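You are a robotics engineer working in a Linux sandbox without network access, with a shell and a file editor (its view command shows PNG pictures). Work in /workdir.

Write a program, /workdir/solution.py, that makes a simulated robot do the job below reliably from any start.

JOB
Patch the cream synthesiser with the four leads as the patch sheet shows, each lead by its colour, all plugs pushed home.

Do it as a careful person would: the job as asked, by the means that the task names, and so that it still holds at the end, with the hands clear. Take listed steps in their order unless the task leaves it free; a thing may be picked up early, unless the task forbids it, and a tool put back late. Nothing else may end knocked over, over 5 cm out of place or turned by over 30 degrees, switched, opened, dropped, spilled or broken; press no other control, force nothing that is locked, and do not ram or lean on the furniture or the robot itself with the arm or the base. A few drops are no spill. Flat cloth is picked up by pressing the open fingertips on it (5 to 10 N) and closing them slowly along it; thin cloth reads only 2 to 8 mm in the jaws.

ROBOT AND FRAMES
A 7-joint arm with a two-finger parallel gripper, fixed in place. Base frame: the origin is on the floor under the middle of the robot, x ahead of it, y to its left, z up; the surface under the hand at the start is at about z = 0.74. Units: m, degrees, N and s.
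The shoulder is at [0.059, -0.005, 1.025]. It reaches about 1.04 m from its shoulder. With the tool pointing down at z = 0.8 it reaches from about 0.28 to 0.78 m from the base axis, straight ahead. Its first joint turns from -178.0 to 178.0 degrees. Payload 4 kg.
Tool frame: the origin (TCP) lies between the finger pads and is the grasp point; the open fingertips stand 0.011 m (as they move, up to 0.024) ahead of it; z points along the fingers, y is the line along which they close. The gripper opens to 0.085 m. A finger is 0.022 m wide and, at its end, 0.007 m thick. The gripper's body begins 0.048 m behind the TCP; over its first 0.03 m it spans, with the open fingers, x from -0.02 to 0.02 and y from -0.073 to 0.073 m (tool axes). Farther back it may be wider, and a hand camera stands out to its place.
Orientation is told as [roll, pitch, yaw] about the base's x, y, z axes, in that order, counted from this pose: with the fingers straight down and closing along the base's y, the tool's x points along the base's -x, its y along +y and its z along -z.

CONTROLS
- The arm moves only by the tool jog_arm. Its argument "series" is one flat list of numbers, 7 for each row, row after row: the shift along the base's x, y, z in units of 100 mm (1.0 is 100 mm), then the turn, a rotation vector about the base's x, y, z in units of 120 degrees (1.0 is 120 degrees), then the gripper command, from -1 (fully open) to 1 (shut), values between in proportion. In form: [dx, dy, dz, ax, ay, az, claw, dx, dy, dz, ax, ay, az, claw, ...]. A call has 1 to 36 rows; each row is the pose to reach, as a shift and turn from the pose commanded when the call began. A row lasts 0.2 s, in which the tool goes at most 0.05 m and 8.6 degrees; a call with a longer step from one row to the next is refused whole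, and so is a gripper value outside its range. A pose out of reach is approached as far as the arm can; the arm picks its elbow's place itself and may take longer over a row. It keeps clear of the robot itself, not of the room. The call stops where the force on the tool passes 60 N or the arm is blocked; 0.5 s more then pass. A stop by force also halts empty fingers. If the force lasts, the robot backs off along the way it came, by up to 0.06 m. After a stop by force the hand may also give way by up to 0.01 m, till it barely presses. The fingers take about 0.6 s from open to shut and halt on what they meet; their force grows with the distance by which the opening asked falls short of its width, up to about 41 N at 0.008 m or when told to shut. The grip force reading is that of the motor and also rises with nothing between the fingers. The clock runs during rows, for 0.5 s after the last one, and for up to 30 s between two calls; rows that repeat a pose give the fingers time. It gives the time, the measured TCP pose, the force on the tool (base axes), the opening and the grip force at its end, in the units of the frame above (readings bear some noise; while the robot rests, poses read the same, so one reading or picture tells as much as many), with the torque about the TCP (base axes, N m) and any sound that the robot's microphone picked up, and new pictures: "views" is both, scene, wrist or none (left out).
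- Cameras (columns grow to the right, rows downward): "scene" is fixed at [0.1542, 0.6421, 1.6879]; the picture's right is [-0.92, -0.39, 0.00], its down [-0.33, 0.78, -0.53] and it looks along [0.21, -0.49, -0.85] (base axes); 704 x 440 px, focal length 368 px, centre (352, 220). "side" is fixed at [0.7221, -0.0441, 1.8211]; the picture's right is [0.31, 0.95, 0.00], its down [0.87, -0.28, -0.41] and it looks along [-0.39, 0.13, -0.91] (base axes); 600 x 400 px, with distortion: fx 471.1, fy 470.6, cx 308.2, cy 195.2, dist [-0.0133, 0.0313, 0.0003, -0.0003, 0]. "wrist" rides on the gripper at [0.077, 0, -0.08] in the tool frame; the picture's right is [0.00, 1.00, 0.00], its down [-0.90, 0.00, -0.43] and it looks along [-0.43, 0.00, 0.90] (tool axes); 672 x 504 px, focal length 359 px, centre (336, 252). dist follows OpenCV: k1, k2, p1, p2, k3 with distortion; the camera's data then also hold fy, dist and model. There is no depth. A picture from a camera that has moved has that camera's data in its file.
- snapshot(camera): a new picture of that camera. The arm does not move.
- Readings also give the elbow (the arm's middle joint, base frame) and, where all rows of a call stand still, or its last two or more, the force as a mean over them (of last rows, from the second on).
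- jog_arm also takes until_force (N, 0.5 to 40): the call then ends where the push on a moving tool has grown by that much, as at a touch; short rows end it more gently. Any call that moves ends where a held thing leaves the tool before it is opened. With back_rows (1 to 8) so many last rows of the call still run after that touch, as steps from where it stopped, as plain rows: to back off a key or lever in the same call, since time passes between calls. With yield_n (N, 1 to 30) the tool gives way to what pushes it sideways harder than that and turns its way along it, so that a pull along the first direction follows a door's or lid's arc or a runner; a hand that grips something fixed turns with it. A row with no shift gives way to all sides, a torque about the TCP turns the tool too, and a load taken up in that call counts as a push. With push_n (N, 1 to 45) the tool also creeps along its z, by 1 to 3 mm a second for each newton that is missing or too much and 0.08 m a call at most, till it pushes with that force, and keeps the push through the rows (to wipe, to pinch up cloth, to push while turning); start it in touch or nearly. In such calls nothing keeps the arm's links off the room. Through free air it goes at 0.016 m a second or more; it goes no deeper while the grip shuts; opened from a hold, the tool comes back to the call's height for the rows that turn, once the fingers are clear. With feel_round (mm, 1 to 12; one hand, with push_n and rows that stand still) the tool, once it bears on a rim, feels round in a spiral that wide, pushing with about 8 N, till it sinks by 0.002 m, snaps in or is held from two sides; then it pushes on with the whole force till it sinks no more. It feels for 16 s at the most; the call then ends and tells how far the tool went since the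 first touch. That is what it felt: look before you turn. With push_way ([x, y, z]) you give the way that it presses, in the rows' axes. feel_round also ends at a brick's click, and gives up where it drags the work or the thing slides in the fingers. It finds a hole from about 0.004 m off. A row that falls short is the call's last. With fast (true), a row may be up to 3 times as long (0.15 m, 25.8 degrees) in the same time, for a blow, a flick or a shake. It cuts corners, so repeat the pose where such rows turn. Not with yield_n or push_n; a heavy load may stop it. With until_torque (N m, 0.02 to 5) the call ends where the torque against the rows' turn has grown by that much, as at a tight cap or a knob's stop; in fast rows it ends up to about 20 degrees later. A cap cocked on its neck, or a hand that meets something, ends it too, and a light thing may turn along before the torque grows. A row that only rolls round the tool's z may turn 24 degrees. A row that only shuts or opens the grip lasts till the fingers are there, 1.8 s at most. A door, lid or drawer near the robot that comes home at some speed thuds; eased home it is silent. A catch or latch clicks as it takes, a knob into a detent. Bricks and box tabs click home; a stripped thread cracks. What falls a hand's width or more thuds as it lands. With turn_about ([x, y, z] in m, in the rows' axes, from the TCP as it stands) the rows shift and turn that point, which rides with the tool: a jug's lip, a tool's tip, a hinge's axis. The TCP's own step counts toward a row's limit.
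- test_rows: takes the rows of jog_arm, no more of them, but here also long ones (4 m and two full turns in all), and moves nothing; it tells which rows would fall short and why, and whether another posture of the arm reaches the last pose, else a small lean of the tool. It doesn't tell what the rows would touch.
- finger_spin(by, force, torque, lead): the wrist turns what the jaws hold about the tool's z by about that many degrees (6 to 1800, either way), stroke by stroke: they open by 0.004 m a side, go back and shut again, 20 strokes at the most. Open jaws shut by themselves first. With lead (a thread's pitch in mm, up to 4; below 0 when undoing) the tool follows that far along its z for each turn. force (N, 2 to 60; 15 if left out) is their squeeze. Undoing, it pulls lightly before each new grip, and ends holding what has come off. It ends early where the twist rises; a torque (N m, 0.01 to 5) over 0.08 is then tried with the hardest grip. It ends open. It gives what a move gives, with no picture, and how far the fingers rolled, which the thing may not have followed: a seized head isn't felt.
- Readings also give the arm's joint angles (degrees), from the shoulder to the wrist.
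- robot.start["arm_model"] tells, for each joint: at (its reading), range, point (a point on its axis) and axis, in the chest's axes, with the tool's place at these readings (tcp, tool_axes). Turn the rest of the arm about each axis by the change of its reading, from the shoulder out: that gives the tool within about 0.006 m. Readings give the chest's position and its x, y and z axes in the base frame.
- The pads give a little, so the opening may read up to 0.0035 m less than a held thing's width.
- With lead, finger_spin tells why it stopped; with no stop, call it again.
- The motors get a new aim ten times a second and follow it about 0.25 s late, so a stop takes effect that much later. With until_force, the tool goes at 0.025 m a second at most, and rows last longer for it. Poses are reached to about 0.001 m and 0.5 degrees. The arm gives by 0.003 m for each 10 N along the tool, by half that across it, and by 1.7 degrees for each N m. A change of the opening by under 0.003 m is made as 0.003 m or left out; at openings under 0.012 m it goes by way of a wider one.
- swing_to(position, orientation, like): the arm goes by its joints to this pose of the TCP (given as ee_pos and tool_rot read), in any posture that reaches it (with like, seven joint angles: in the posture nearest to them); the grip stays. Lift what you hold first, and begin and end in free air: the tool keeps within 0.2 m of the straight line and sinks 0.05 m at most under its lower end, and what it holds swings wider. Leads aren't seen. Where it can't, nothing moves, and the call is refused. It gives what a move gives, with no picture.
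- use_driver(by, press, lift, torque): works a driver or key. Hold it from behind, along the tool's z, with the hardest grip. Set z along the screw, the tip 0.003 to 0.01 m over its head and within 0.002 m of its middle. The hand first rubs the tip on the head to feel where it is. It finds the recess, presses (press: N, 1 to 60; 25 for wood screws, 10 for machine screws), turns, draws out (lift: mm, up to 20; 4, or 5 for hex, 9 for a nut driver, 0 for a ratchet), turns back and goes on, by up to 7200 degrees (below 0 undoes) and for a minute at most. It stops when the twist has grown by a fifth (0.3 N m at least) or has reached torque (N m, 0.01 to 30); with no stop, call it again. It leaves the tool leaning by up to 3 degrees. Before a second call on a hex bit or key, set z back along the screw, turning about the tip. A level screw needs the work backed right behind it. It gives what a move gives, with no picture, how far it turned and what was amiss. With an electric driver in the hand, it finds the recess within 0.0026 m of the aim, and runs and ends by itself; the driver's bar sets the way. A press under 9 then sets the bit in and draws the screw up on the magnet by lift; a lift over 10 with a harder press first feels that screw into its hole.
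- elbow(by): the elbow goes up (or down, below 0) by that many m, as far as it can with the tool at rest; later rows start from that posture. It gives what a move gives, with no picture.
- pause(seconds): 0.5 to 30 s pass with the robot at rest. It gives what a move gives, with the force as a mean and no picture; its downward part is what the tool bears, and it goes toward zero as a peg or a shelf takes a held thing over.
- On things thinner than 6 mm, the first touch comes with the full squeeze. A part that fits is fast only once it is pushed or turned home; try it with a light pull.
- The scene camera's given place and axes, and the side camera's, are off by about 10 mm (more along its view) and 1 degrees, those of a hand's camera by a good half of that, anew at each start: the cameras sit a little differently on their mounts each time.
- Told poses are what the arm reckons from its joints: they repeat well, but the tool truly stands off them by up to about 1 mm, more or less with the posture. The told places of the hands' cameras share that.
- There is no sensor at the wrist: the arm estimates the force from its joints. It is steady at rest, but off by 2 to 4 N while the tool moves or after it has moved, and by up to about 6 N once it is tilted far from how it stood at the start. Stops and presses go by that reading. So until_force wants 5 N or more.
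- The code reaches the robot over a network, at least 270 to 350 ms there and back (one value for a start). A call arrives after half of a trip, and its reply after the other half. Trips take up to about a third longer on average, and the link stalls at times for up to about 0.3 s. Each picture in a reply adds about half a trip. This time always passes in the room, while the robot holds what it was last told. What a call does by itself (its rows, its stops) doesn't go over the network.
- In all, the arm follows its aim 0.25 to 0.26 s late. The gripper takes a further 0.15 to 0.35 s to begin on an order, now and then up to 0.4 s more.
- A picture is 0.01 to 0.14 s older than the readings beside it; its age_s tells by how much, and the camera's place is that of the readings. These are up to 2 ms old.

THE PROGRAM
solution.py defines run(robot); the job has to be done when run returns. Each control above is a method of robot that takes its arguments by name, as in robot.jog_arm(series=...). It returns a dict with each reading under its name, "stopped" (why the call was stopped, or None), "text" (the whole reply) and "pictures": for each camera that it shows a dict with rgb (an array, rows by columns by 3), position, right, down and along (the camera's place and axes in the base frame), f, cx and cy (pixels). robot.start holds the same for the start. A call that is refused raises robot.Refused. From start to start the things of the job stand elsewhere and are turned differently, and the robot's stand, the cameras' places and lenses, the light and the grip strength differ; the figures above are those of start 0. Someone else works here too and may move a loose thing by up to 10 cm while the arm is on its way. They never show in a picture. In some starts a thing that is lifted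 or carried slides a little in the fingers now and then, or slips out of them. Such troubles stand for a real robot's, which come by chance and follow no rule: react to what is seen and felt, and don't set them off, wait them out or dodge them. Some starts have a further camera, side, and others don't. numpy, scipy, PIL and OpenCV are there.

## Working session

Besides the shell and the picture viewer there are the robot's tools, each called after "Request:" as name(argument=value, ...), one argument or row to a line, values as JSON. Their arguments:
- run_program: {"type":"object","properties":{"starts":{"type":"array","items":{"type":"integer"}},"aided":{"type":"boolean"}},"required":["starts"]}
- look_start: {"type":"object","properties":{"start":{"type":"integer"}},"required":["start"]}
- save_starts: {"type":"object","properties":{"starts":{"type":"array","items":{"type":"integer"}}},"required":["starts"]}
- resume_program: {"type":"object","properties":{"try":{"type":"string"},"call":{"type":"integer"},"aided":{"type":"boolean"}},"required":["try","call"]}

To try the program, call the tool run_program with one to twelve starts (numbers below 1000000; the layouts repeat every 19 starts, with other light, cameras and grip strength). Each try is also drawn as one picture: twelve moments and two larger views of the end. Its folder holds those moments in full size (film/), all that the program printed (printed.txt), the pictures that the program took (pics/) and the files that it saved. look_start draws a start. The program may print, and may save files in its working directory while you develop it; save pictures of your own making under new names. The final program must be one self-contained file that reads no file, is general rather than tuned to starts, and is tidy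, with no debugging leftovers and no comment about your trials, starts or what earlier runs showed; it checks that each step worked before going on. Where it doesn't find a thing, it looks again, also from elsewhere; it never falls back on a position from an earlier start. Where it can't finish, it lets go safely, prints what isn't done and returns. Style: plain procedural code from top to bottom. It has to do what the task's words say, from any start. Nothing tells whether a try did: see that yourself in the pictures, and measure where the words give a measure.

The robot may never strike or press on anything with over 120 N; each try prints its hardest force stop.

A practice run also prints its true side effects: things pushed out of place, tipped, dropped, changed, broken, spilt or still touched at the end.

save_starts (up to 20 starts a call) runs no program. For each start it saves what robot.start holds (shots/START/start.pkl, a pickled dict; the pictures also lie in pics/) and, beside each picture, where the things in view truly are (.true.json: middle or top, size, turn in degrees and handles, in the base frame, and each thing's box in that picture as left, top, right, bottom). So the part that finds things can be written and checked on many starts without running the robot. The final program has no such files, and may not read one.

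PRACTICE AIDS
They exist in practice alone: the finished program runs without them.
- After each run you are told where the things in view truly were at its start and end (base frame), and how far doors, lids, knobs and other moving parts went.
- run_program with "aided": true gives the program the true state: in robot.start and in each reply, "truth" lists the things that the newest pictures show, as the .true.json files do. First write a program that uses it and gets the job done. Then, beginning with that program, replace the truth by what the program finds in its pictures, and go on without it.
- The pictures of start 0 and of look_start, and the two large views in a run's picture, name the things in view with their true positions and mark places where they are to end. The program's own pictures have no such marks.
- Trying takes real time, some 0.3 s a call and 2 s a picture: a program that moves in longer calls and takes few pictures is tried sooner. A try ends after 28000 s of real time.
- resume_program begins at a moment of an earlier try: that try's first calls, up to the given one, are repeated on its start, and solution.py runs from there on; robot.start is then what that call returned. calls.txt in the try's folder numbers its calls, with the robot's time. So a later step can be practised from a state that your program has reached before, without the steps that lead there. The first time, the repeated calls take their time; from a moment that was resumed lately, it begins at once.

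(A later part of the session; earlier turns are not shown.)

```bash
cd /workdir; cat src/j_plan.py src/k_act.py src/l_main.py src/z_debug.py
```

```text
# ---------------------------------------------------------------- planning grips

def free_sockets(colour):
    return [socket for socket in W.patch[colour] if socket not in W.seated]


def anchor(colour):
    """Where the lead leaves its seated plug, or None."""
    seated = [socket for socket in W.patch[colour] if socket in W.seated]
    return socket_point(seated[0]) + 0.044 * UP if seated else None


def grip(tilt_deg, flip=False, roll_deg=0, way=MIDDLE, depth=0.0055, opening=OPENING):
    """A grip in the plug's frame, so far from its tip: the fingers lean toward the tip and reach past the axis."""
    tilt, roll = np.radians([tilt_deg, roll_deg])
    R = turn([roll, 0, 0]) @ turn([0, -tilt, 0]) @ np.diag([-1.0, 1.0, -1.0] if flip else [1.0, -1.0, -1.0])
    p = turn([roll, 0, 0]) @ [-way, 0, 0.011 * abs(np.sin(tilt)) - depth] - 0.024 * R[:, 2]
    cost = (OPENING - opening) * 100 + abs(roll_deg) / 300 + np.interp(depth, [0.0025, 0.0055, 0.009], [1.0, 0.1, 0.0])
    return SimpleNamespace(p=p, R=R, opening=opening, cost=cost, kind=(tilt_deg, flip, roll_deg, way))


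def grips_of(tilts, flips, rolls, ways, cost):
    grips = [grip(tilt, flip, roll, way, depth, opening) for tilt in tilts for flip in flips for roll in rolls
             for way in ways for depth in (0.009, 0.0055, 0.0025) for opening in (OPENING, 0.02)]
    for g in grips:
        g.cost += cost(g.kind[0], g.kind[3])
    return grips


# A plug can be stood upright only if the fingers lean far; to lay it somewhere else, any grip will do.
PLUGGING_GRIPS = grips_of((46, 50, 55, 60, 66), [False], (0, 10, -10, 25, -25, 45, -45, 70, -70, 100, -100, 140, -140, 180),
                          [MIDDLE], lambda tilt, way: abs(tilt - 57) / 20)
MOVING_GRIPS = grips_of(range(-45, 61, 15), (False, True), (0, 10, -10, 30, -30, 60, -60), (MIDDLE, 0.036, 0.017),
                        lambda tilt, way: abs(tilt) / 90 + (MIDDLE - way) * 50)


def grip_poses(grips, tip, axis):
    frame = plug_frame(axis)
    return np.array([g.p for g in grips]) @ frame.T + tip, frame @ np.array([g.R for g in grips])


def cable_cost(p, R, opening, cables):
    """For rows of tool poses: a cost for cables under the fingertips or between them."""
    points = np.concatenate([finger_points(gap) for gap in (opening, 0.019)])
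    placed = points[points[:, 2] > 0.01] @ R.transpose(0, 2, 1) + p[:, None]
    low = placed[..., 2] < W.room.fixed[cell(placed)] + 0.006
    return 3.0 * ((cables[cell(placed)] > 0) & low).any(1)


def cables_beside(plug):
    """The map of all leads without the plug itself."""
    own = np.zeros(MAP.shape[:2], np.float32)
    raise_bar(own, plug.tip - 0.03 * plug.axis, plug.tip - 0.075 * plug.axis, 0.014, 1)
    return np.max([W.cables[c] * (own == 0 if c == plug.colour else 1) for c in COLOURS], 0)


def rate_grips(grips, plug):
    """The grips that the hand and the arm can take on a plug, as (cost, grip, posture over it)."""
    p, R = grip_poses(grips, plug.tip, plug.axis)
    cost, cables = np.array([g.cost for g in grips]), cables_beside(plug)
    for opening in {g.opening for g in grips}:
        rows = np.flatnonzero([g.opening == opening for g in grips])
        cost[rows] += np.where(hand_room(p[rows], R[rows], opening) > FLOOR_GAP, 0, np.inf)
        rows = rows[np.isfinite(cost[rows])]
        cost[rows] += cable_cost(p[rows], R[rows], opening, cables)
        cost[rows] += np.where(hand_room(p[rows], R[rows], opening + 0.004) > 0, 0, 0.7)
    best_of_kind = {grips[k].kind: k for k in np.argsort(-cost) if np.isfinite(cost[k])}
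    free = np.array(sorted(best_of_kind.values(), key=lambda k: cost[k])[:70], int)
    row, q = postures(p[free], R[free])
    row = free[row]
    over, reached = inverse(p[row] + HOVER * UP, R[row], q, rounds=8, ease=False)
    good = reached & (arm_room(q) > 0) & (abs(over - q).max(1) < 0.6)
    cost = cost[row] + (strain(q) + strain(over)) / 2 + effort(over, W.q) / 5
    return sorted([(cost[k], grips[row[k]], over[k]) for k in np.flatnonzero(good)], key=lambda option: option[0])


def hold_of(g, colour):
    """A gripped plug in the tool's frame."""
    return plug_at(colour, -g.R.T @ g.p - MIDDLE * g.R[0], g.R[0])


def upright(hold, azimuth):
    """The tool's axes when the held plug points down and the wrist leans toward the azimuth."""
    lean = unit(hold.axis * hold.axis[2] - UP)
    return (np.c_[-UP, heading(azimuth), np.cross(-UP, heading(azimuth))]
            @ np.c_[hold.axis, lean, np.cross(hold.axis, lean)].T)


def rate_pluggings(hold, socket, start):
    """The ways to push a held plug into a socket, as (cost, posture over the socket)."""
    azimuths = np.radians(np.r_[0:360:15])
    R = np.array([upright(hold, azimuth) for azimuth in azimuths])
    p = socket_point(socket) - PIN * UP - R @ hold.tip
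    palm = height_over(W.room.palm, PALM, p, R)
    free = np.flatnonzero(hand_room(p, R, OPENING + 0.004) > 0)
    row, q = postures(p[free], R[free])
    row = free[row]
    over, reached = inverse(p[row] + (PIN + AIM_HEIGHT) * UP, R[row], q, rounds=8, ease=False)
    away, left = inverse(p[row] - 0.04 * R[row, :, 2] + 0.03 * UP, R[row], q, rounds=8, ease=False)
    good = reached & left & (arm_room(q) > 0.005) & (np.maximum(abs(over - q), abs(away - q)).max(1) < 0.6)
    cost = strain(q) + strain(over) + effort(over, start) + 30 * np.maximum(0, 0.02 - palm[row])
    return sorted([(cost[k], over[k]) for k in np.flatnonzero(good)], key=lambda option: option[0])


def plan_plugging(plug):
    """The best way to take a loose plug straight to a socket, or None."""
    socket = min(free_sockets(plug.colour), key=lambda s: np.linalg.norm(socket_point(s) - plug.middle))
    plans = []
    for cost, g, q in rate_grips(PLUGGING_GRIPS, plug)[:6]:
        plans += [SimpleNamespace(cost=cost + more / 2, plug=plug, grip=g, q=q, socket=socket)
                  for more, _ in rate_pluggings(hold_of(g, plug.colour), socket, q)[:1]]
    return min(plans, key=lambda plan: plan.cost, default=None)


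def resting_places(plug):
    """Poses on the bare table or the panel from which a plug could be taken to a socket, as (cost, tip, axis)."""
    floor = ground()
    panel = (floor[..., 2] > W.table).astype(np.uint8)
    others = np.max([W.cables[colour] for colour in COLOURS if colour != plug.colour], 0)
    taken = (W.room.fingers > floor[..., 2] + 0.002) | (((W.bare == 0) | (widen(panel, 0.004) > 0)) & (panel == 0))
    taken = taken.astype(np.uint8)
    shut = widen(taken, 0.04) | widen(others, 0.03)
    middles = floor[::12, ::12][shut[::12, ::12] == 0] + BARREL_RADIUS * UP
    middles, axes = np.repeat(middles, 24, 0), np.tile([heading(a) for a in np.radians(np.r_[0:360:15])], (len(middles), 1))
    tips = middles + MIDDLE * axes
    cost = 4 * np.linalg.norm(middles - plug.middle, axis=1) + 0.5 * np.arccos(np.clip(axes @ plug.axis, -1, 1))
    cost += 0.3 * widen(W.cables[plug.colour], 0.02)[cell(middles)] + 3 * widen(taken, 0.012)[cell(tips)]
    if anchor(plug.colour) is not None:
        cost += 30 * np.maximum(0, np.linalg.norm(tips - PLUG_LENGTH * axes - anchor(plug.colour), axis=1) - 0.26)
    g = grip(55)
    frames = np.stack([axes, np.cross(UP, axes), np.tile(UP, (len(axes), 1))], 2)
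    p, R = tips + frames @ g.p, frames @ g.R
    reach = np.linalg.norm(p - 0.31 * R[:, :, 2] - W.arm.points[1], axis=1)
    order = np.array([k for k in np.argsort(cost) if 0.33 < reach[k] < 0.66][:1500], int)
    order = order[hand_room(p[order] + 0.002 * UP, R[order], 0.05) > 0][:150]
    row, q = postures(p[order], R[order])
    row = order[row]
    best = {}
    for k, total in sorted(zip(row, cost[row] + strain(q) + 9 * (arm_room(q) < 0.02)), key=lambda pair: pair[1]):
        best.setdefault(k, (total, tips[k], axes[k]))
    return list(best.values())


def plan_moving(plug):
    """The best way to lay a plug where it can be gripped for plugging, or None."""
    options, plans = rate_grips(MOVING_GRIPS, plug), []
    places = resting_places(plug)[:40] if options else []
    for cost, g, q in options[:10] if places else []:
        level = grip(g.kind[0], g.kind[1], 0, g.kind[3])
        p, R = (np.concatenate(k) for k in zip(*(grip_poses([level], tip, axis) for _, tip, axis in places)))
        row, there = postures(p + HOVER * UP, R)
        down, reached = inverse(p[row], R[row], there, rounds=8, ease=False)
        good = reached & (hand_room(p[row], R[row], OPENING) > 0) & (arm_room(down) > 0)
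        total = cost + np.array([places[k][0] for k in row]) + strain(there) / 2 + effort(there, q) / 2
        plans += [SimpleNamespace(cost=total[k], plug=plug, grip=g, q=q, socket=None, there=there[k])
                  for k in np.flatnonzero(good)]
    return min(plans, key=lambda plan: plan.cost, default=None)


def plan_next(plugs):
    """The best next step for a lead: a plug to a socket, or else to a better place."""
    plans = []
    for planner, surcharge in ((plan_plugging, 0), (plan_moving, 2)):
        for plug in plugs if min((plan.cost for plan in plans), default=np.inf) > 3 else []:
            update_room([other for other in W.loose if other is not plug])
            plan = planner(plug)
            if plan is not None:
                plan.cost += surcharge
                plans.append(plan)
    return min(plans, key=lambda plan: plan.cost, default=None)


# ---------------------------------------------------------------- handling a plug

def holding():
    return W.gap > 0.003


def held_tip():
    return W.p + W.R @ W.hold.tip


def carry(q):
    """Take the held plug to a posture. Tells whether it got there."""
    return holding() and travel(q, W.hold.tip - np.c_[[0.0, 0.03, 0.06]] * W.hold.axis) and holding()


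def approach(p):
    """Go the last bit of the way to a grip gently. Tells whether nothing was in the way."""
    for force in (7, 10):
        glide(p, step=0.002, until_force=force)
        if np.linalg.norm(W.p - p) < 0.002:
            return True
    return False


def pick(plan):
    """Grip the planned plug, if it still lies there, and lift it. Tells whether it is held."""
    update_room(W.loose)
    set_fingers(plan.grip.opening)
    if not travel(plan.q):
        trace('NOWAY')
        return False
    pic = snapshot()
    plug = refine_plug(plan.plug.pics + [pic], plan.plug)
    still_there = plug_score([pic], plug.colour, plug.tip[None], plug.axis[None], 1.6)[0]
    trace('again', still_there, plug.quality, plug.middle - plan.plug.middle)
    if still_there < 0.5:
        return False
    p, R = (k[0] for k in grip_poses([plan.grip], plug.tip, plug.axis))
    glide(p + 0.012 * UP, R)
    if approach(p):
        W.hold = hold_of(plan.grip, plug.colour)
        set_fingers(0.0)
    else:
        trace('BLOCKED', W.p - p, W.force, pic=True)
    trace('gripped', W.gap, W.force)
    jog(HOVER * UP)
    update_room([other for other in W.loose if other is not plan.plug])
    return W.opening == 0 and holding()


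def lay_down():
    """Lower the held plug to what lies under it, and let go."""
    W.last_seen[W.hold.colour] = W.p * [1, 1, 0] + support(W.p) * UP
    if holding():
        lowest = min(held_tip()[2], W.p[2] + (finger_points(W.gap) @ W.R[2]).min())
        if not touch_down(max(lowest - support(W.p) - 0.012, 0.001), force=8, step=0.005):
            touch_down(0.016)
        jog(0.0015 * UP)
    set_fingers(OPENING + 0.002)
    jog(HOVER * UP, step=0.015)


def move_plug(plan):
    if pick(plan):
        trace('lifted', W.gap, pic=True)
        trace('carried', carry(plan.there))
        lay_down()


def refind_socket(pic, socket):
    """The socket's place as this picture shows it, or None if the holes aren't where they were."""
    holes = find_holes(pic, 0.002, 0.003)
    trace('holes', len(holes), socket in holes)
    if not holes:
        return None
    offsets = np.array([on_level(pic, pixel, W.synth[2] + NUT) - NUT * UP - socket_point(s) for s, pixel in holes.items()])
    weights = np.array([1 / (0.03 + np.linalg.norm(socket_point(s) - socket_point(socket))) for s in holes])
    agreed = np.linalg.norm(offsets[:, None] - offsets, axis=2) < 0.001
    weights *= agreed[np.argmax(agreed @ weights)]
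    trace('offset', np.average(offsets, 0, weights**2), (weights > 0).sum())
    return socket_point(socket) + np.average(offsets, 0, weights**2)


def carry_over(socket):
    return any(carry(q) for _, q in rate_pluggings(W.hold, socket, W.q)[:4])


def see_hold():
    """Measure anew how the plug sits in the hand. Gives the picture, or None if no plug is seen there."""
    pic = snapshot()
    hold = measure_hold(pic, W.hold) if holding() else None
    W.hold = hold or W.hold
    return hold and pic


def aim(socket):
    """Bring the held plug upright over its socket, looking after each move. Gives the socket's place, or None."""
    for _ in range(6):
        pic = see_hold()
        target = None if pic is None else refind_socket(pic, socket)
        if target is None:
            return None
        lean = Rotation.align_vectors([-UP], [W.R @ W.hold.axis])[0]
        R, off = lean.as_matrix() @ W.R, held_tip() - target
        trace('aim', off, np.degrees(lean.magnitude()))
        if lean.magnitude() > np.radians(5):
            if not carry_over(socket):
                return None
        elif np.hypot(*off[:2]) > 0.0012 or off[2] > 0.02 or lean.magnitude() > np.radians(1.5):
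            glide(target + 0.016 * UP - R @ W.hold.tip, R)
        else:
            glide(target + 0.006 * UP - R @ W.hold.tip, R)
            return target
    return None


def enter(target):
    """Lower the plug gently. Tells whether its pin went into the socket."""
    for force in (8, 11):
        touch_down(held_tip()[2] - target[2] + 0.014, force=force)
        trace('entered', held_tip() - target, W.force)
        if held_tip()[2] < target[2] - 0.006:
            return True
    return False


def push_home(socket):
    """Push the held plug down its socket, let go and look at it. Notes whether it is in, and whether it is home."""
    W.snapped = False
    touch_down(held_tip()[2] - W.synth[2] + PIN + 0.02, force=36)
    trace('pushed', W.snapped, held_tip() - socket_point(socket), W.force)
    set_fingers(OPENING + 0.002)
    jog(-0.04 * W.R[:, 2], step=0.012)
    proud, fit = standing_height([snapshot()], socket, W.hold.colour)
    trace('standing', proud, fit)
    W.seated[socket] = W.hold.colour
    W.proud[socket] = proud
    jog(0.04 * UP)


def plug_in(plan):
    """Take the planned plug to its socket and push it home."""
    if not pick(plan):
        return
    if see_hold() and W.gap < 0.016 and carry_over(plan.socket):
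        for _ in range(3):
            target = aim(plan.socket)
            if target is None:
                break
            if enter(target):
                push_home(plan.socket)
                for other in W.loose:
                    if other.colour == plan.plug.colour and other is not plan.plug:
                        away = (other.middle - target) * [1, 1, 0]
                        W.last_seen[other.colour] = other.middle - unit(away) * max(0, np.linalg.norm(away) - 0.32)
                return
            trace('MISS', pic=True)
            jog(0.016 * UP)
    trace('GIVEUP', W.gap, pic=True)
    lay_down()


# ---------------------------------------------------------------- the job

def begin(robot):
    W.robot, W.snapped, W.opening = robot, False, OPENING
    W.table, W.mount, W.synth, W.sheet = 0.74, np.zeros(6), None, None
    W.seated, W.proud, W.last_seen, W.loose, W.hold = {}, {}, {}, [], None
    W.cables = {colour: np.zeros(MAP.shape[:2], np.uint8) for colour in COLOURS}
    W.clutter = np.where(MAP[..., 0] > 0.62, 0.28, 0.08)
    read_arm(robot.start)
    note(robot.start)
    update_room()
    glide(np.r_[W.p[:2], max(W.p[2], 1.1)])


def get_to_know_the_table():
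    """Find the synthesiser, read the sheet and map the table. Gives what went wrong, or None."""
    whole = locate_synth()
    if whole is None:
        return "the synthesiser wasn't found"
    W.wood = wood_colour(whole)
    if not find_patch():
        return "the patch sheet couldn't be read"
    map_table(whole)
    update_room()
    feel_panel()
    if not measure_synth():
        return "the synthesiser's sockets couldn't be measured"
    map_table(whole)
    map_cables([whole])
    for colour in COLOURS:
        spots = [on_level(whole, pixel, W.table) for pixel in thick_spots(whole, colour)]
        spots = [spot for spot in spots if W.bare[cell(spot)]][:2]
        if spots:
            W.last_seen[colour] = np.mean([s for s in spots if np.linalg.norm(s - spots[0]) < 0.1], 0)
    trace('known', W.synth, W.mount, W.patch, W.last_seen)
    return None


def patch_lead(colour):
    """Work on a lead till both its plugs are in, or nothing more can be done for it now."""
    for _ in range(6):
        if not free_sockets(colour):
            return
        plugs = survey(colour)
        trace('survey', colour, [(p.middle, p.axis.round(2), round(p.quality, 2)) for p in plugs], [lies_under(c) for c in COLOURS])
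        plan = plan_next(plugs)
        if plan is None:
            trace('NOPLAN')
            return
        trace('plan', plan.cost, plan.grip.kind, plan.grip.opening, plan.socket, np.degrees(plan.q).round())
        if plan.socket:
            plug_in(plan)
        else:
            move_plug(plan)


def run(robot):
    begin(robot)
    trouble = get_to_know_the_table()
    if trouble:
        print("Not done:", trouble)
        return
    order = sorted(COLOURS, key=lambda c: abs(synth_uv(W.last_seen[c])[0]) if c in W.last_seen else 1.0)
    for _ in range(2):
        for colour in order:
            patch_lead(colour)
    update_room()
    for azimuth in (90, 0, 180):
        look_at(synth_point(0, -0.02, 0.02), 0.4, [slanted(W.synth[3] + np.radians(azimuth + k), 35) for k in (0, -20, 20)])
    overview()
    print(len(W.seated), {s: round(p * 1000, 1) for s, p in W.proud.items() if abs(p) > 0.001})


# DEBUG
import pickle, traceback, os
np.set_printoptions(suppress=True, precision=4, linewidth=250)
LOG = []
class Spy:
    def __init__(s, robot):
        s.r = robot; s.start = robot.start; s.Refused = robot.Refused; s.n = 0; s.t = 0; s.truth = None
    def __getattr__(s, name):
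        def call(**k):
            try: r = getattr(s.r, name)(**k)
            except s.Refused as e:
                trace('REFUSED', name, e); raise
            s.n += 1; s.t = r.get('time_s', s.t)
            if r.get('truth') and r.get('pictures'): s.truth = r['truth']
            if name == 'snapshot': LOG.append(dict(n=s.n, tcp=W.p, tool=W.R, gap=W.gap, q=W.q, truth=r.get('truth'), W=state()))
            if any('reach' in x for x in r): trace('SHORT', name, [x for x in r if 'reach' in x])
            if 'heard' in r['text'] or (r.get('stopped') and 'until_force' not in k): trace('TEXT', r.get('stopped'), r['text'].partition('heard')[2][:80])
            return r
        return call
def state():
    import copy
    return copy.deepcopy({k: v for k, v in vars(W).items() if k in ('table', 'mount', 'synth', 'sheet', 'seated', 'wood', 'patch', 'last_seen', 'hold')})
def dump(name):
    pickle.dump({k: v for k, v in vars(W).items() if k not in ('robot', 'room')}, open(name, 'wb'))
def trace(tag, *a, pic=False):
    if pic: W.robot.snapshot(camera='wrist')
    with open('trace.txt', 'a') as f: print(W.robot.n, round(W.robot.t), tag, *[round(x, 4) if isinstance(x, float) else x for x in a], file=f)
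    if tag == 'survey':
        import gzip
        d = {k: v for k, v in vars(W).items() if k not in ('robot', 'room')}
        d['loose'] = [SimpleNamespace(**{k: v for k, v in vars(p).items() if k != 'pics'}) for p in W.loose]
        pickle.dump(d, gzip.open('W%03d.pkl.gz' % W.robot.n, 'wb', 1))
_run = run
def run(robot):
    try: _run(Spy(robot))
    except Exception:
        trace('CRASH', traceback.format_exc()); print('CRASH')
    pickle.dump(LOG, open('log.pkl', 'wb'))
```

```bash
cd /workdir; cat src/c_synth.py src/g_sheet.py; cat dev.py sp.py tr.sh fin.py build.sh; ls runs; ls runs/011_start0 | head -30
```

```text
# ---------------------------------------------------------------- finding the synthesiser

def search_synth(pic):
    """Match a drawing of the panel, its dark cheeks and its knobs. Gives the score and the pose."""
    step, z = 0.003, W.table + SYNTH_HEIGHT
    grid = level_grid(np.array([0.5, 0.1, z]), 0.55, 0.75, step)
    grey = log_grey(pic)
    image = sample(grey, project(pic, grid), float(np.median(grey)))
    image = blur(image, 0.8) - blur(image, 6)
    local = level_grid(np.zeros(3), 0.219, 0.219, step)
    best = (0.0, None)
    for yaw in np.radians(np.arange(-180, 180, 2.5)):
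        u, v = local @ heading(yaw), local @ heading(yaw + np.pi / 2)
        drawing = np.zeros(u.shape, np.float32)
        body = (abs(u) < SYNTH_HALF[0] + 0.002) & (abs(v) < SYNTH_HALF[1])
        drawing[body] = 0.25
        drawing[body & (abs(u) > 0.174)] = -1.0
        for ku, kv in KNOBS:
            drawing[np.hypot(u - ku, v - kv) < 0.011] = -1.5
        score = cv2.matchTemplate(image, blur(drawing, 1.2) - blur(drawing, 6), cv2.TM_CCORR)
        _, top, _, (j, i) = cv2.minMaxLoc(score)
        if top > best[0]:
            n = len(local)
            near = (abs(u) < SYNTH_HALF[0] + 0.01) & (abs(v) < SYNTH_HALF[1])
            fit = np.corrcoef(image[i:i + n, j:j + n][near], (blur(drawing, 1.2) - blur(drawing, 6))[near])[0, 1]
            best = (top, fit, np.r_[grid[i + n // 2, j + n // 2], yaw])
    return best[1:]


HOLE_STEP = 0.0004


def hole_response(image):
    """How much each place of a flattened picture looks like a dark hole in a lighter nut."""
    grid = level_grid(np.zeros(3), 0.0064, 0.0064, HOLE_STEP)
    r, angle = np.hypot(grid[..., 0], grid[..., 1]), np.arctan2(grid[..., 1], grid[..., 0])
    disc, ring = np.clip((0.0037 - r) / 0.0006, 0, 1), np.clip((0.001 - abs(r - 0.0048)) / 0.0004, 0, 1)
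    sides = []
    for side in np.arange(6) * np.pi / 3:
        part = np.maximum(0, np.cos(angle - side)) ** 2
        kernel = ring * part / (ring * part).sum() - disc * part / (disc * part).sum()
        sides.append(cv2.filter2D(image, -1, kernel.astype(np.float32)))
    return np.min(sides, 0), np.mean(sides, 0)


def peak(response):
    """The place of the highest value, finer than the grid, or None where it lies on the border."""
    i, j = np.unravel_index(response.argmax(), response.shape)
    if not (0 < i < response.shape[0] - 1 and 0 < j < response.shape[1] - 1):
        return None
    lines = (response[i - 1:i + 2, j], response[i, j - 1:j + 2])
    return np.array([i, j]) + [(c - a) / (2 * (2 * b - a - c) + 1e-9) for a, b, c in lines]


def find_holes(pic, shift, slack):
    """Pixels of the free sockets, if all lie within shift of their places and each within slack more."""
    grey, half, n = log_grey(pic), shift + slack + 0.0064, int(round(slack / HOLE_STEP))
    local = level_grid(np.zeros(3), half, half, HOLE_STEP)
    found = {}
    for socket in SOCKETS:
        pixels = project(pic, local + socket_point(socket) + NUT * UP)
        if socket not in W.seated and in_picture(pic, pixels[len(local) // 2, len(local) // 2], 4):
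            found[socket] = hole_response(sample(grey, pixels, float(grey.max())))
    if not found:
        return {}
    total = sum(np.clip(cv2.dilate(least, np.ones((n, n))), 0, 0.4) for least, _ in found.values())
    total = blur(total, 2)[16 + n:-16 - n, 16 + n:-16 - n]
    i, j = np.array(np.unravel_index(total.argmax(), total.shape)) + 16
    holes = {}
    for socket, (least, mean) in found.items():
        window = np.s_[i:i + 2 * n + 1, j:j + 2 * n + 1]
        at = peak((mean + np.minimum(0, least - 0.5 * mean))[window])
        if at is not None and least[window][tuple(np.rint(at).astype(int))] > 0.12:
            holes[socket] = project(pic, socket_point(socket) + local[i, j] + np.r_[at * HOLE_STEP, NUT])
    return holes


def fit_synth(pics, holes, with_mount):
    """Fit the synthesiser's place on the table, and if asked the camera's mount, to the holes. Gives their misses."""
    def misses(x):
        return np.concatenate([
            (on_level(pic, np.array(list(seen.values())), x[2] + NUT, x[4:])
             - synth_point(*np.array([SOCKETS[s] for s in seen]).T, synth=x[:4]))[:, :2]
            for pic, seen in zip(pics, holes) if seen])

    start = np.r_[W.synth, W.mount]
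    free = [0, 1, 3] + [4, 5, 6, 7, 8, 9] * with_mount
    spread = np.array([0.1, 0.1, 0.0, 0.2, 0.01, 0.01, 0.015, 0.015, 0.015, 0.015])[free]

    def filled(y):
        x = start.copy()
        x[free] += y * spread
        return x

    fit = least_squares(lambda y: np.r_[misses(filled(y)).ravel() / 0.0003, y], np.zeros(len(free)), loss="soft_l1")
    x = filled(fit.x)
    W.synth, W.mount = x[:4], x[4:]
    return np.linalg.norm(misses(x), axis=1)


def calibrate(pics):
    """Measure the camera's mount and the synthesiser's pose from pictures of its holes."""
    for count, shift, slack in ((1, 0.024, 0.006), (len(pics), 0.02, 0.005), (len(pics), 0.002, 0.003)):
        holes = [find_holes(pic, shift, slack) for pic in pics[:count]]
        if not any(holes):
            return False
        misses = fit_synth(pics, holes, True)
    return sum(len(seen) >= 4 for seen in holes) >= 3 and np.median(misses) < 0.0006


# ---------------------------------------------------------------- reading the sheet

def chroma(rgb):
    """Two logarithmic colour ratios, which shade leaves nearly unchanged."""
    level = np.log(np.asarray(rgb, np.float32) + 6)
    return level[..., :2] - level[..., 1:]


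def sheet_point(pose, right, up):
    """The place of a point on the leaning sheet; its pose is (x, y, z of its middle, yaw, lean)."""
    rise = np.sin(pose[4]) * heading(pose[3] + np.pi / 2) + np.cos(pose[4]) * UP
    return pose[:3] + np.asarray(right)[..., None] * heading(pose[3]) + np.asarray(up)[..., None] * rise


def search_sheet(pic):
    """The pose at which the sheet's grid of socket symbols best covers dark dots of the picture."""
    darkest = np.log(pic["rgb"].min(2).astype(np.float32) + 15)
    paper = blur(cv2.dilate(blur(darkest, 1), np.ones((15, 15))), 4) > np.percentile(darkest, 60)
    dots = np.clip(blur(darkest, 7) - blur(darkest, 2.5), -0.1, 0.3) * paper
    step, z, lean = 0.003, W.table + SHEET_MIDDLE, SHEET_LEAN
    grid = level_grid(np.array([0.7, 0.1, z]), 0.5, 0.7, step)
    rows = [sample(dots, project(pic, grid + up * np.cos(lean) * UP)) for up in SYMBOL_UP[:3]]
    best = (-np.inf, None)
    for yaw in np.radians(np.arange(-150, -30, 1.5)):
        offsets = sheet_point(np.array([0, 0, 0, yaw, lean]), SYMBOL_RIGHT, SYMBOL_UP)[:, :2] / step
        total = sum(np.roll(rows[k % 3], -np.rint(offset).astype(int), (0, 1)) for k, offset in enumerate(offsets))
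        if total.max() > best[0]:
            best = (total.max(), np.r_[grid[np.unravel_index(total.argmax(), total.shape)], yaw, lean])

    def misfit(x):
        pixels = project(pic, sheet_point(best[1] + x * [0.05, 0.05, 0.05, 0.3, 0.3], SYMBOL_RIGHT, SYMBOL_UP))
        return x @ x - sample(dots, pixels[None]).sum()

    x = minimize(misfit, np.zeros(5), method="Nelder-Mead", options={"initial_simplex": np.eye(6, 5) * 0.05}).x
    return best[1] + x * [0.05, 0.05, 0.05, 0.3, 0.3]


def read_sheet(pic, pose):
    """The two sockets of each colour, or None unless the picture shows just such a patch."""
    around = np.arange(16) * np.pi / 8
    inks = {"red": (1.0, 0.0), "yellow": (0.15, 1.0), "green": (-0.8, 0.6), "blue": (-0.55, -0.85)}
    patch = {colour: [] for colour in COLOURS}
    for socket, right, up in zip(SOCKETS, SYMBOL_RIGHT, SYMBOL_UP):
        rings = [project(pic, sheet_point(pose, right + r * np.cos(around), up + r * np.sin(around)))
                 for r in (0.0068, 0.016)]
        if not in_picture(pic, rings[1]).all():
            return None
        ink, paper = (np.median(chroma(sample(pic["rgb"], ring[None])[0]), 0) for ring in rings)
        if np.linalg.norm(ink - paper) > 0.3:
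            patch[max(inks, key=lambda colour: (ink - paper) @ inks[colour])].append(socket)
    return patch if all(len(ends) == 2 for ends in patch.values()) else None
import glob, json, pickle, time, sys, os
for _f in sorted(glob.glob('/workdir/src/[a-y]_*.py')): exec(compile(open(_f).read(),_f,'exec'))
from mont import mont
from t3 import truth
def load(f):
    c={k:(np.array(v) if isinstance(v,list) else v) for k,v in json.load(open(f[:-4]+'.json')).items()}
    c['rgb']=cv2.imread(f)[...,::-1].copy(); return c
def true_synth(i):
    T=truth(i%19)+truth(i%19+19); s=[t for t in T if t['name']=='patch synthesiser'][0]
    return np.r_[s['centre'][:2],0.798,np.radians(s['yaw'])]
np.set_printoptions(suppress=True,precision=4,linewidth=200)
W.table=0.74; W.mount=np.zeros(6)
def logs(pat='runs/008_*'):
    return {int(d.split('start')[1]):pickle.load(open(d+'/log.pkl','rb')) for d in sorted(glob.glob(pat))}
def bgr(p): return p['rgb'][...,::-1].copy()
def setup(log):
    W.table=0.74; W.mount=np.zeros(6); W.seated={}
    W.synth=search_synth(log[0][1])[1]; pics=[e[1] for e in log if e[0]=='cal']
    return calibrate(pics),pics
def setup2(i,log):
    read_arm(pickle.load(open(f'shots/{i}/start.pkl','rb')))
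    for e in log:
        p,R=forward(e[2][None])[:2]; e[1].update(tcp=p[0],tool=R[0],gap=0.085 if e[0] in('over','sheet','cal') else 0.024)
    setup(log); W.wood=wood_colour(log[0][1])
def draw(pic,plugs,im=None):
    im=bgr(pic) if im is None else im
    for p in plugs:
        a=project(pic,p.tip-np.array([0,0.03,0.062,0.074])[:,None]*p.axis)
        for k in a: cv2.circle(im,tuple(int(j) for j in np.rint(k*8)),14,(255,0,255) if p.flat else (0,255,255),-1,cv2.LINE_AA,3)
    return im
def runpics(d):
    log=pickle.load(open(d+'/log.pkl','rb')); fs=sorted(glob.glob(d+'/pics/*_wrist.png'))[1:]
    return {e['n']:dict(e,file=f) for e,f in zip(log,fs)}
def getpic(e,restore=True):
    if restore: vars(W).update(e['W'])
    return dict(load(e['file']),tcp=e['tcp'],tool=e['tool'],gap=e['gap'])
def showpics(d,ns,cols=3,scale=0.7,crop=None):
    P=runpics(d); ims=[]
    for n in ns:
        n=max(k for k in P if k<=n); im=cv2.imread(P[n]['file'])
        if crop: im=im[crop[0]:crop[1],crop[2]:crop[3]].copy()
        cv2.putText(im,str(n),(5,22),0,0.8,(255,0,255),2); ims.append(im)
    mont(ims,cols,'/workdir/v/a.png',scale)
VERB=False
def trace(*a,**k):
    if VERB: print(*a)
def tplug(e,near,colour=''):
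    return min([t for t in e['truth'] if colour+' patch plug' in t['name']],key=lambda t:np.linalg.norm(np.array(t['centre'])-near))
def draw_strokes(pic,tip,axis,crop=(170,470,280,396),z=4):
    im=cv2.resize((255*(bgr(pic)[crop[0]:crop[1],crop[2]:crop[3]]/255.)**0.7).astype(np.uint8),None,fx=z,fy=z,interpolation=cv2.INTER_CUBIC)
    side=unit(np.cross(axis,camera_pose(pic)[0]-tip)); toward=np.cross(side,axis)
    way,r,a=STROKES[:3,:,None]
    for u in project(pic,tip-way*axis+r*(np.cos(a)*toward+np.sin(a)*side)):
        cv2.circle(im,tuple(int(k) for k in np.rint(((u-[crop[2],crop[0]]+0.5)*z-0.5)*8)),14,(0,255,255),-1,cv2.LINE_AA,3)
    return im
exec(open('/workdir/dev.py').read())
ns=[int(k) for k in sys.argv[2].split(',')]
showpics(glob.glob('/workdir/runs/'+sys.argv[1])[0],ns,int(sys.argv[3]) if len(sys.argv)>3 else 3,float(sys.argv[4]) if len(sys.argv)>4 else 0.7)
sed -e 's/np.float64//g; s/array//g; s/  */ /g; s/\[ /[/g; s/ \]/]/g; s/(\[/[/g; s/\])/]/g' runs/$1/trace.txt | grep -Ev "${2:-zzzz}" | cut -c1-${3:-170}
exec(open('/workdir/dev.py').read())
ims=[]
for d in sorted(glob.glob('runs/'+sys.argv[1])):
    fs=sorted(glob.glob(d+'/pics/*_wrist.png'))
    for f in fs[-4:-1]:
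        im=cv2.imread(f); cv2.putText(im,d.split('start')[1],(5,22),0,0.8,(255,0,255),2); ims.append(im)
mont(ims,3,'v/a.png',0.7)
cd /workdir && cat src/[a-z]_*.py > solution.py && python3 -c "import ast;ast.parse(open('solution.py').read())" && wc -l solution.py
002_start0
003_start0
004_start0
005_start0
007_start1
007_start11
007_start16
007_start21
007_start31
007_start36
007_start5
007_start7
007_start8
007_start9
008_start1
008_start16
008_start17
008_start31
008_start38
008_start5
008_start7
008_start8
009_start0
009_start17
009_start5
009_start7
010_start0
011_start0
011_start1
011_start2
011_start5
012_start0
013_start1
W027.pkl.gz
W051.pkl.gz
W063.pkl.gz
W084.pkl.gz
W109.pkl.gz
W133.pkl.gz
W160.pkl.gz
W178.pkl.gz
W207.pkl.gz
W225.pkl.gz
W250.pkl.gz
W276.pkl.gz
W288.pkl.gz
W300.pkl.gz
W312.pkl.gz
W324.pkl.gz
W336.pkl.gz
W348.pkl.gz
W360.pkl.gz
W372.pkl.gz
W384.pkl.gz
W396.pkl.gz
calls.txt
film
film.png
log.pkl
pics
printed.txt
solution.py
trace.txt
```

```bash
cd /workdir; python3 fin.py '011_start[125]'; sh tr.sh 011_start1 'hold|holes|offset|again' 150 | head -90
```

```text
23 56 known [0.5376 0.2315 0.7977 -1.4422] [0.0035 -0.0106 -0.0117 0.006 0.0015 -0.0005] {'red': [(0, 0), (1, 0)], 'blue': [(1, 1), (3, 0)], 'yellow':
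27 65 survey red [([0.4911, 0.4767, 0.7468], [-1. , 0.08, 0.01], (0.81)), ([0.4943, 0.5167, 0.747], [-1. , 0.08, 0.02], (0.81))] [0, 0, 0, 0]
27 65 plan 3.3271 (0, True, 0, 0.046) 0.024 None [49. 63. -2. 42. 1. 75. -55.]
33 82 gripped 0.0139 [0.1 -0.3 1.3]
35 84 lifted 0.0139
36 88 carried True
45 103 survey red [([0.3893, 0.5517, 0.747], [-0.96, 0.3 , -0.02], (0.87)), ([0.4109, 0.4405, 0.7472], [-1. , -0.1 , -0.02], (0.86))] [0, 0, 0, 0]
45 103 plan 2.5117 (50, False, -10, 0.046) 0.024 (0, 0) [36. 78. -10. 29. -34. 96. 131.]
51 129 gripped 0.0139 [1.7 -2.4 2.]
57 138 aim [-0.0002 0.0001 0.0311] 2.5017
59 140 aim [0.0005 -0.0018 0.0148] 1.9237
61 142 aim [-0. -0.0005 0.016] 0.1046
63 147 entered [-0.0005 0.0003 -0.0011] [-3.1 2. -1.3]
64 149 entered [0.0001 0.0008 -0.001] [-3.1 1.7 -0.9]
65 149 MISS
67 151 aim [-0.0009 0.0002 0.0145] 1.1224
69 155 entered [0.0002 0.0002 -0.0004] [-2.4 2.1 -0.7]
70 157 entered [-0.0003 0.0008 -0.0004] [-2.3 2.2 -0.4]
71 157 MISS
73 159 aim [-0.0004 0.0013 0.0154] 1.3218
75 161 aim [0.0002 0.0002 0.016] 0.0742
77 166 entered [0.0001 -0.0007 -0.0103] [-3.5 1.7 6.3]
78 172 TEXT None : snap
78 172 pushed True [0.0022 -0.0032 -0.0344] [-8.2 -4.7 28.3]
81 176 standing -0.0012 1.3986
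86 183 survey red [([0.4101, 0.4216, 0.7475], [-0.99, 0.13, -0.05], (0.83))] [0, 0, 0, 0]
86 183 plan 4.3077 (-45, False, 0, 0.036) 0.024 None [77. 48. -2. 103. 71. 53. 38.]
96 204 gripped 0.0137 [-2.1 2.1 0.7]
98 205 lifted 0.0137
100 209 carried True
109 226 survey red [([0.4388, 0.3277, 0.8053], [-1. , 0.03, -0.04], (0.84))] [0, 0, 0, 0]
109 226 plan 2.498 (46, False, 0, 0.046) 0.024 (1, 0) [24. 67. -12. 38. -13. 112. 145.]
115 245 gripped 0.0139 [1. -0.6 0.4]
121 255 aim [-0.0006 -0.0001 0.0311] 2.3744
123 258 aim [-0.0007 0.0004 0.0164] 0.6653
125 263 entered [0.0015 -0.0007 -0.0108] [-2.7 1. 4.7]
126 268 TEXT None : snap
126 268 pushed True [0.0053 -0.0021 -0.0354] [-5. -2.4 28.6]
129 272 standing -0.0008 1.4246
134 281 survey blue [([0.4922, -0.0521, 0.7468], [-0.88, -0.47, -0.01], (0.71)), ([0.5109, -0.0876, 0.7468], [-0.89, -0.46, 0.01], (0.71))] [0, 0, 0, 
134 281 plan 2.1005 (46, False, 0, 0.046) 0.024 (3, 0) [8. 68. 17. 51. 7. 103. -149.]
140 304 gripped 0.0139 [0.9 -0.4 -0.8]
146 314 aim [0.0002 0.0007 0.0306] 0.2955
148 317 aim [0.0002 -0.0004 0.0164] 0.1632
150 322 entered [-0.0002 0.0003 -0.0112] [1.5 -3.1 5.7]
151 327 TEXT None : snap
151 327 pushed True [-0.0001 0.0015 -0.0356] [-3.1 -4.7 30.3]
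154 331 standing 0.0008 1.0235
159 339 survey blue [([0.4822, -0.0361, 0.7469], [-0.73, -0.68, -0.01], (0.73))] [0, 0, 0, 0]
159 339 plan 3.1211 (0, False, 0, 0.046) 0.024 None [-3. 32. 3. 109. -4. 38. -128.]
165 356 gripped 0.0139 [0.3 -0.2 0.7]
167 358 lifted 0.0139
168 360 carried True
177 375 survey blue [([0.5566, -0.1274, 0.7472], [-0.33, -0.94, -0.03], (0.68))] [0, 0, 1, 0]
177 375 plan 0.9603 (55, False, 0, 0.046) 0.024 (1, 1) [17. 62. 10. 72. 36. 80. -137.]
183 391 gripped 0.0137 [-0.4 1.2 -0.8]
194 406 aim [0.0002 0.0011 0.0299] 0.2335
196 408 aim [-0.0006 -0.0004 0.0169] 2.7684
198 410 aim [0.0002 0.001 0.0153] 2.4512
200 412 aim [0.0005 -0.0011 0.0166] 2.6412
202 414 aim [-0.0004 0. 0.0166] 0.1026
204 420 entered [0.0003 -0.0001 -0.0119] [0.9 -0.4 5.5]
205 424 TEXT None : snap
205 424 pushed True [0.0008 0.0017 -0.034] [-5.4 -5.7 33.5]
208 429 standing 0.0004 1.1142
213 437 survey yellow [([0.4154, -0.1631, 0.7477], [-1. , 0.02, -0.03], (0.79)), ([0.4151, -0.1226, 0.7471], [-1. , -0.05, -0.01], (0.78))] [0, 0, 0, 
213 437 plan 1.7809 (50, False, 0, 0.046) 0.024 (3, 2) [-4. 64. 27. 65. -5. 100. -154.]
219 453 gripped 0.0139 [2.9 -1.6 0.1]
224 464 aim [0.0006 0.0007 0.0313] 1.4684
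226 466 aim [-0.0006 -0. 0.0167] 0.8156
228 471 entered [0.0004 0. -0.0106] [1.1 -2.5 7.3]
229 476 TEXT None : snap
229 476 pushed True [0.001 -0.0001 -0.0375] [4.7 -10.8 46.4]
232 480 standing 0.0016 1.4038
237 487 survey yellow [([0.4065, -0.0902, 0.7472], [-0.54, -0.84, -0.01], (0.78))] [0, 0, 0, 0]
237 487 plan 2.9364 (46, False, -10, 0.046) 0.024 (2, 0) [14. 51. 7. 92. 23. 77. -139.]
243 505 gripped 0.0139 [-0.2 0. -1.8]
254 520 aim [0.0003 -0.0009 0.0302] 0.3364
256 522 aim [-0.0001 0.0006 0.0155] 1.4392
258 527 entered [0.0005 -0.0005 -0.0123] [2.6 -1.6 5.8]
259 532 TEXT None : snap
259 532 pushed True [0.0013 0.0015 -0.0317] [-4.4 -4.1 35.]
262 536 standing 0.0004 0.7577
267 544 survey green [([0.4576, -0.2494, 0.7469], [-0.98, 0.21, -0.01], (0.79)), ([0.466 , -0.2102, 0.7469], [-0.98, 0.21, -0.01], (0.77))] [0, 0, 0, 
267 544 plan 3.0449 (0, True, 0, 0.046) 0.024 None [-31. 36. 2. 100. -2. 43. 22.]
273 561 gripped 0.0139 [0.5 0.8 -0.1]
275 562 lifted 0.0139
276 565 carried True
285 579 survey green [([0.4204, -0.175 , 0.7469], [-0.98, 0.17, -0.01], (0.8)), ([0.3895, -0.2402, 0.7469], [-1. , 0.07, -0.01], (0.77))] [0, 0, 0, 0]
285 579 plan 2.0829 (50, False, 0, 0.046) 0.024 (2, 1) [-14. 65. 22. 61. 1. 100. -151.]
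```

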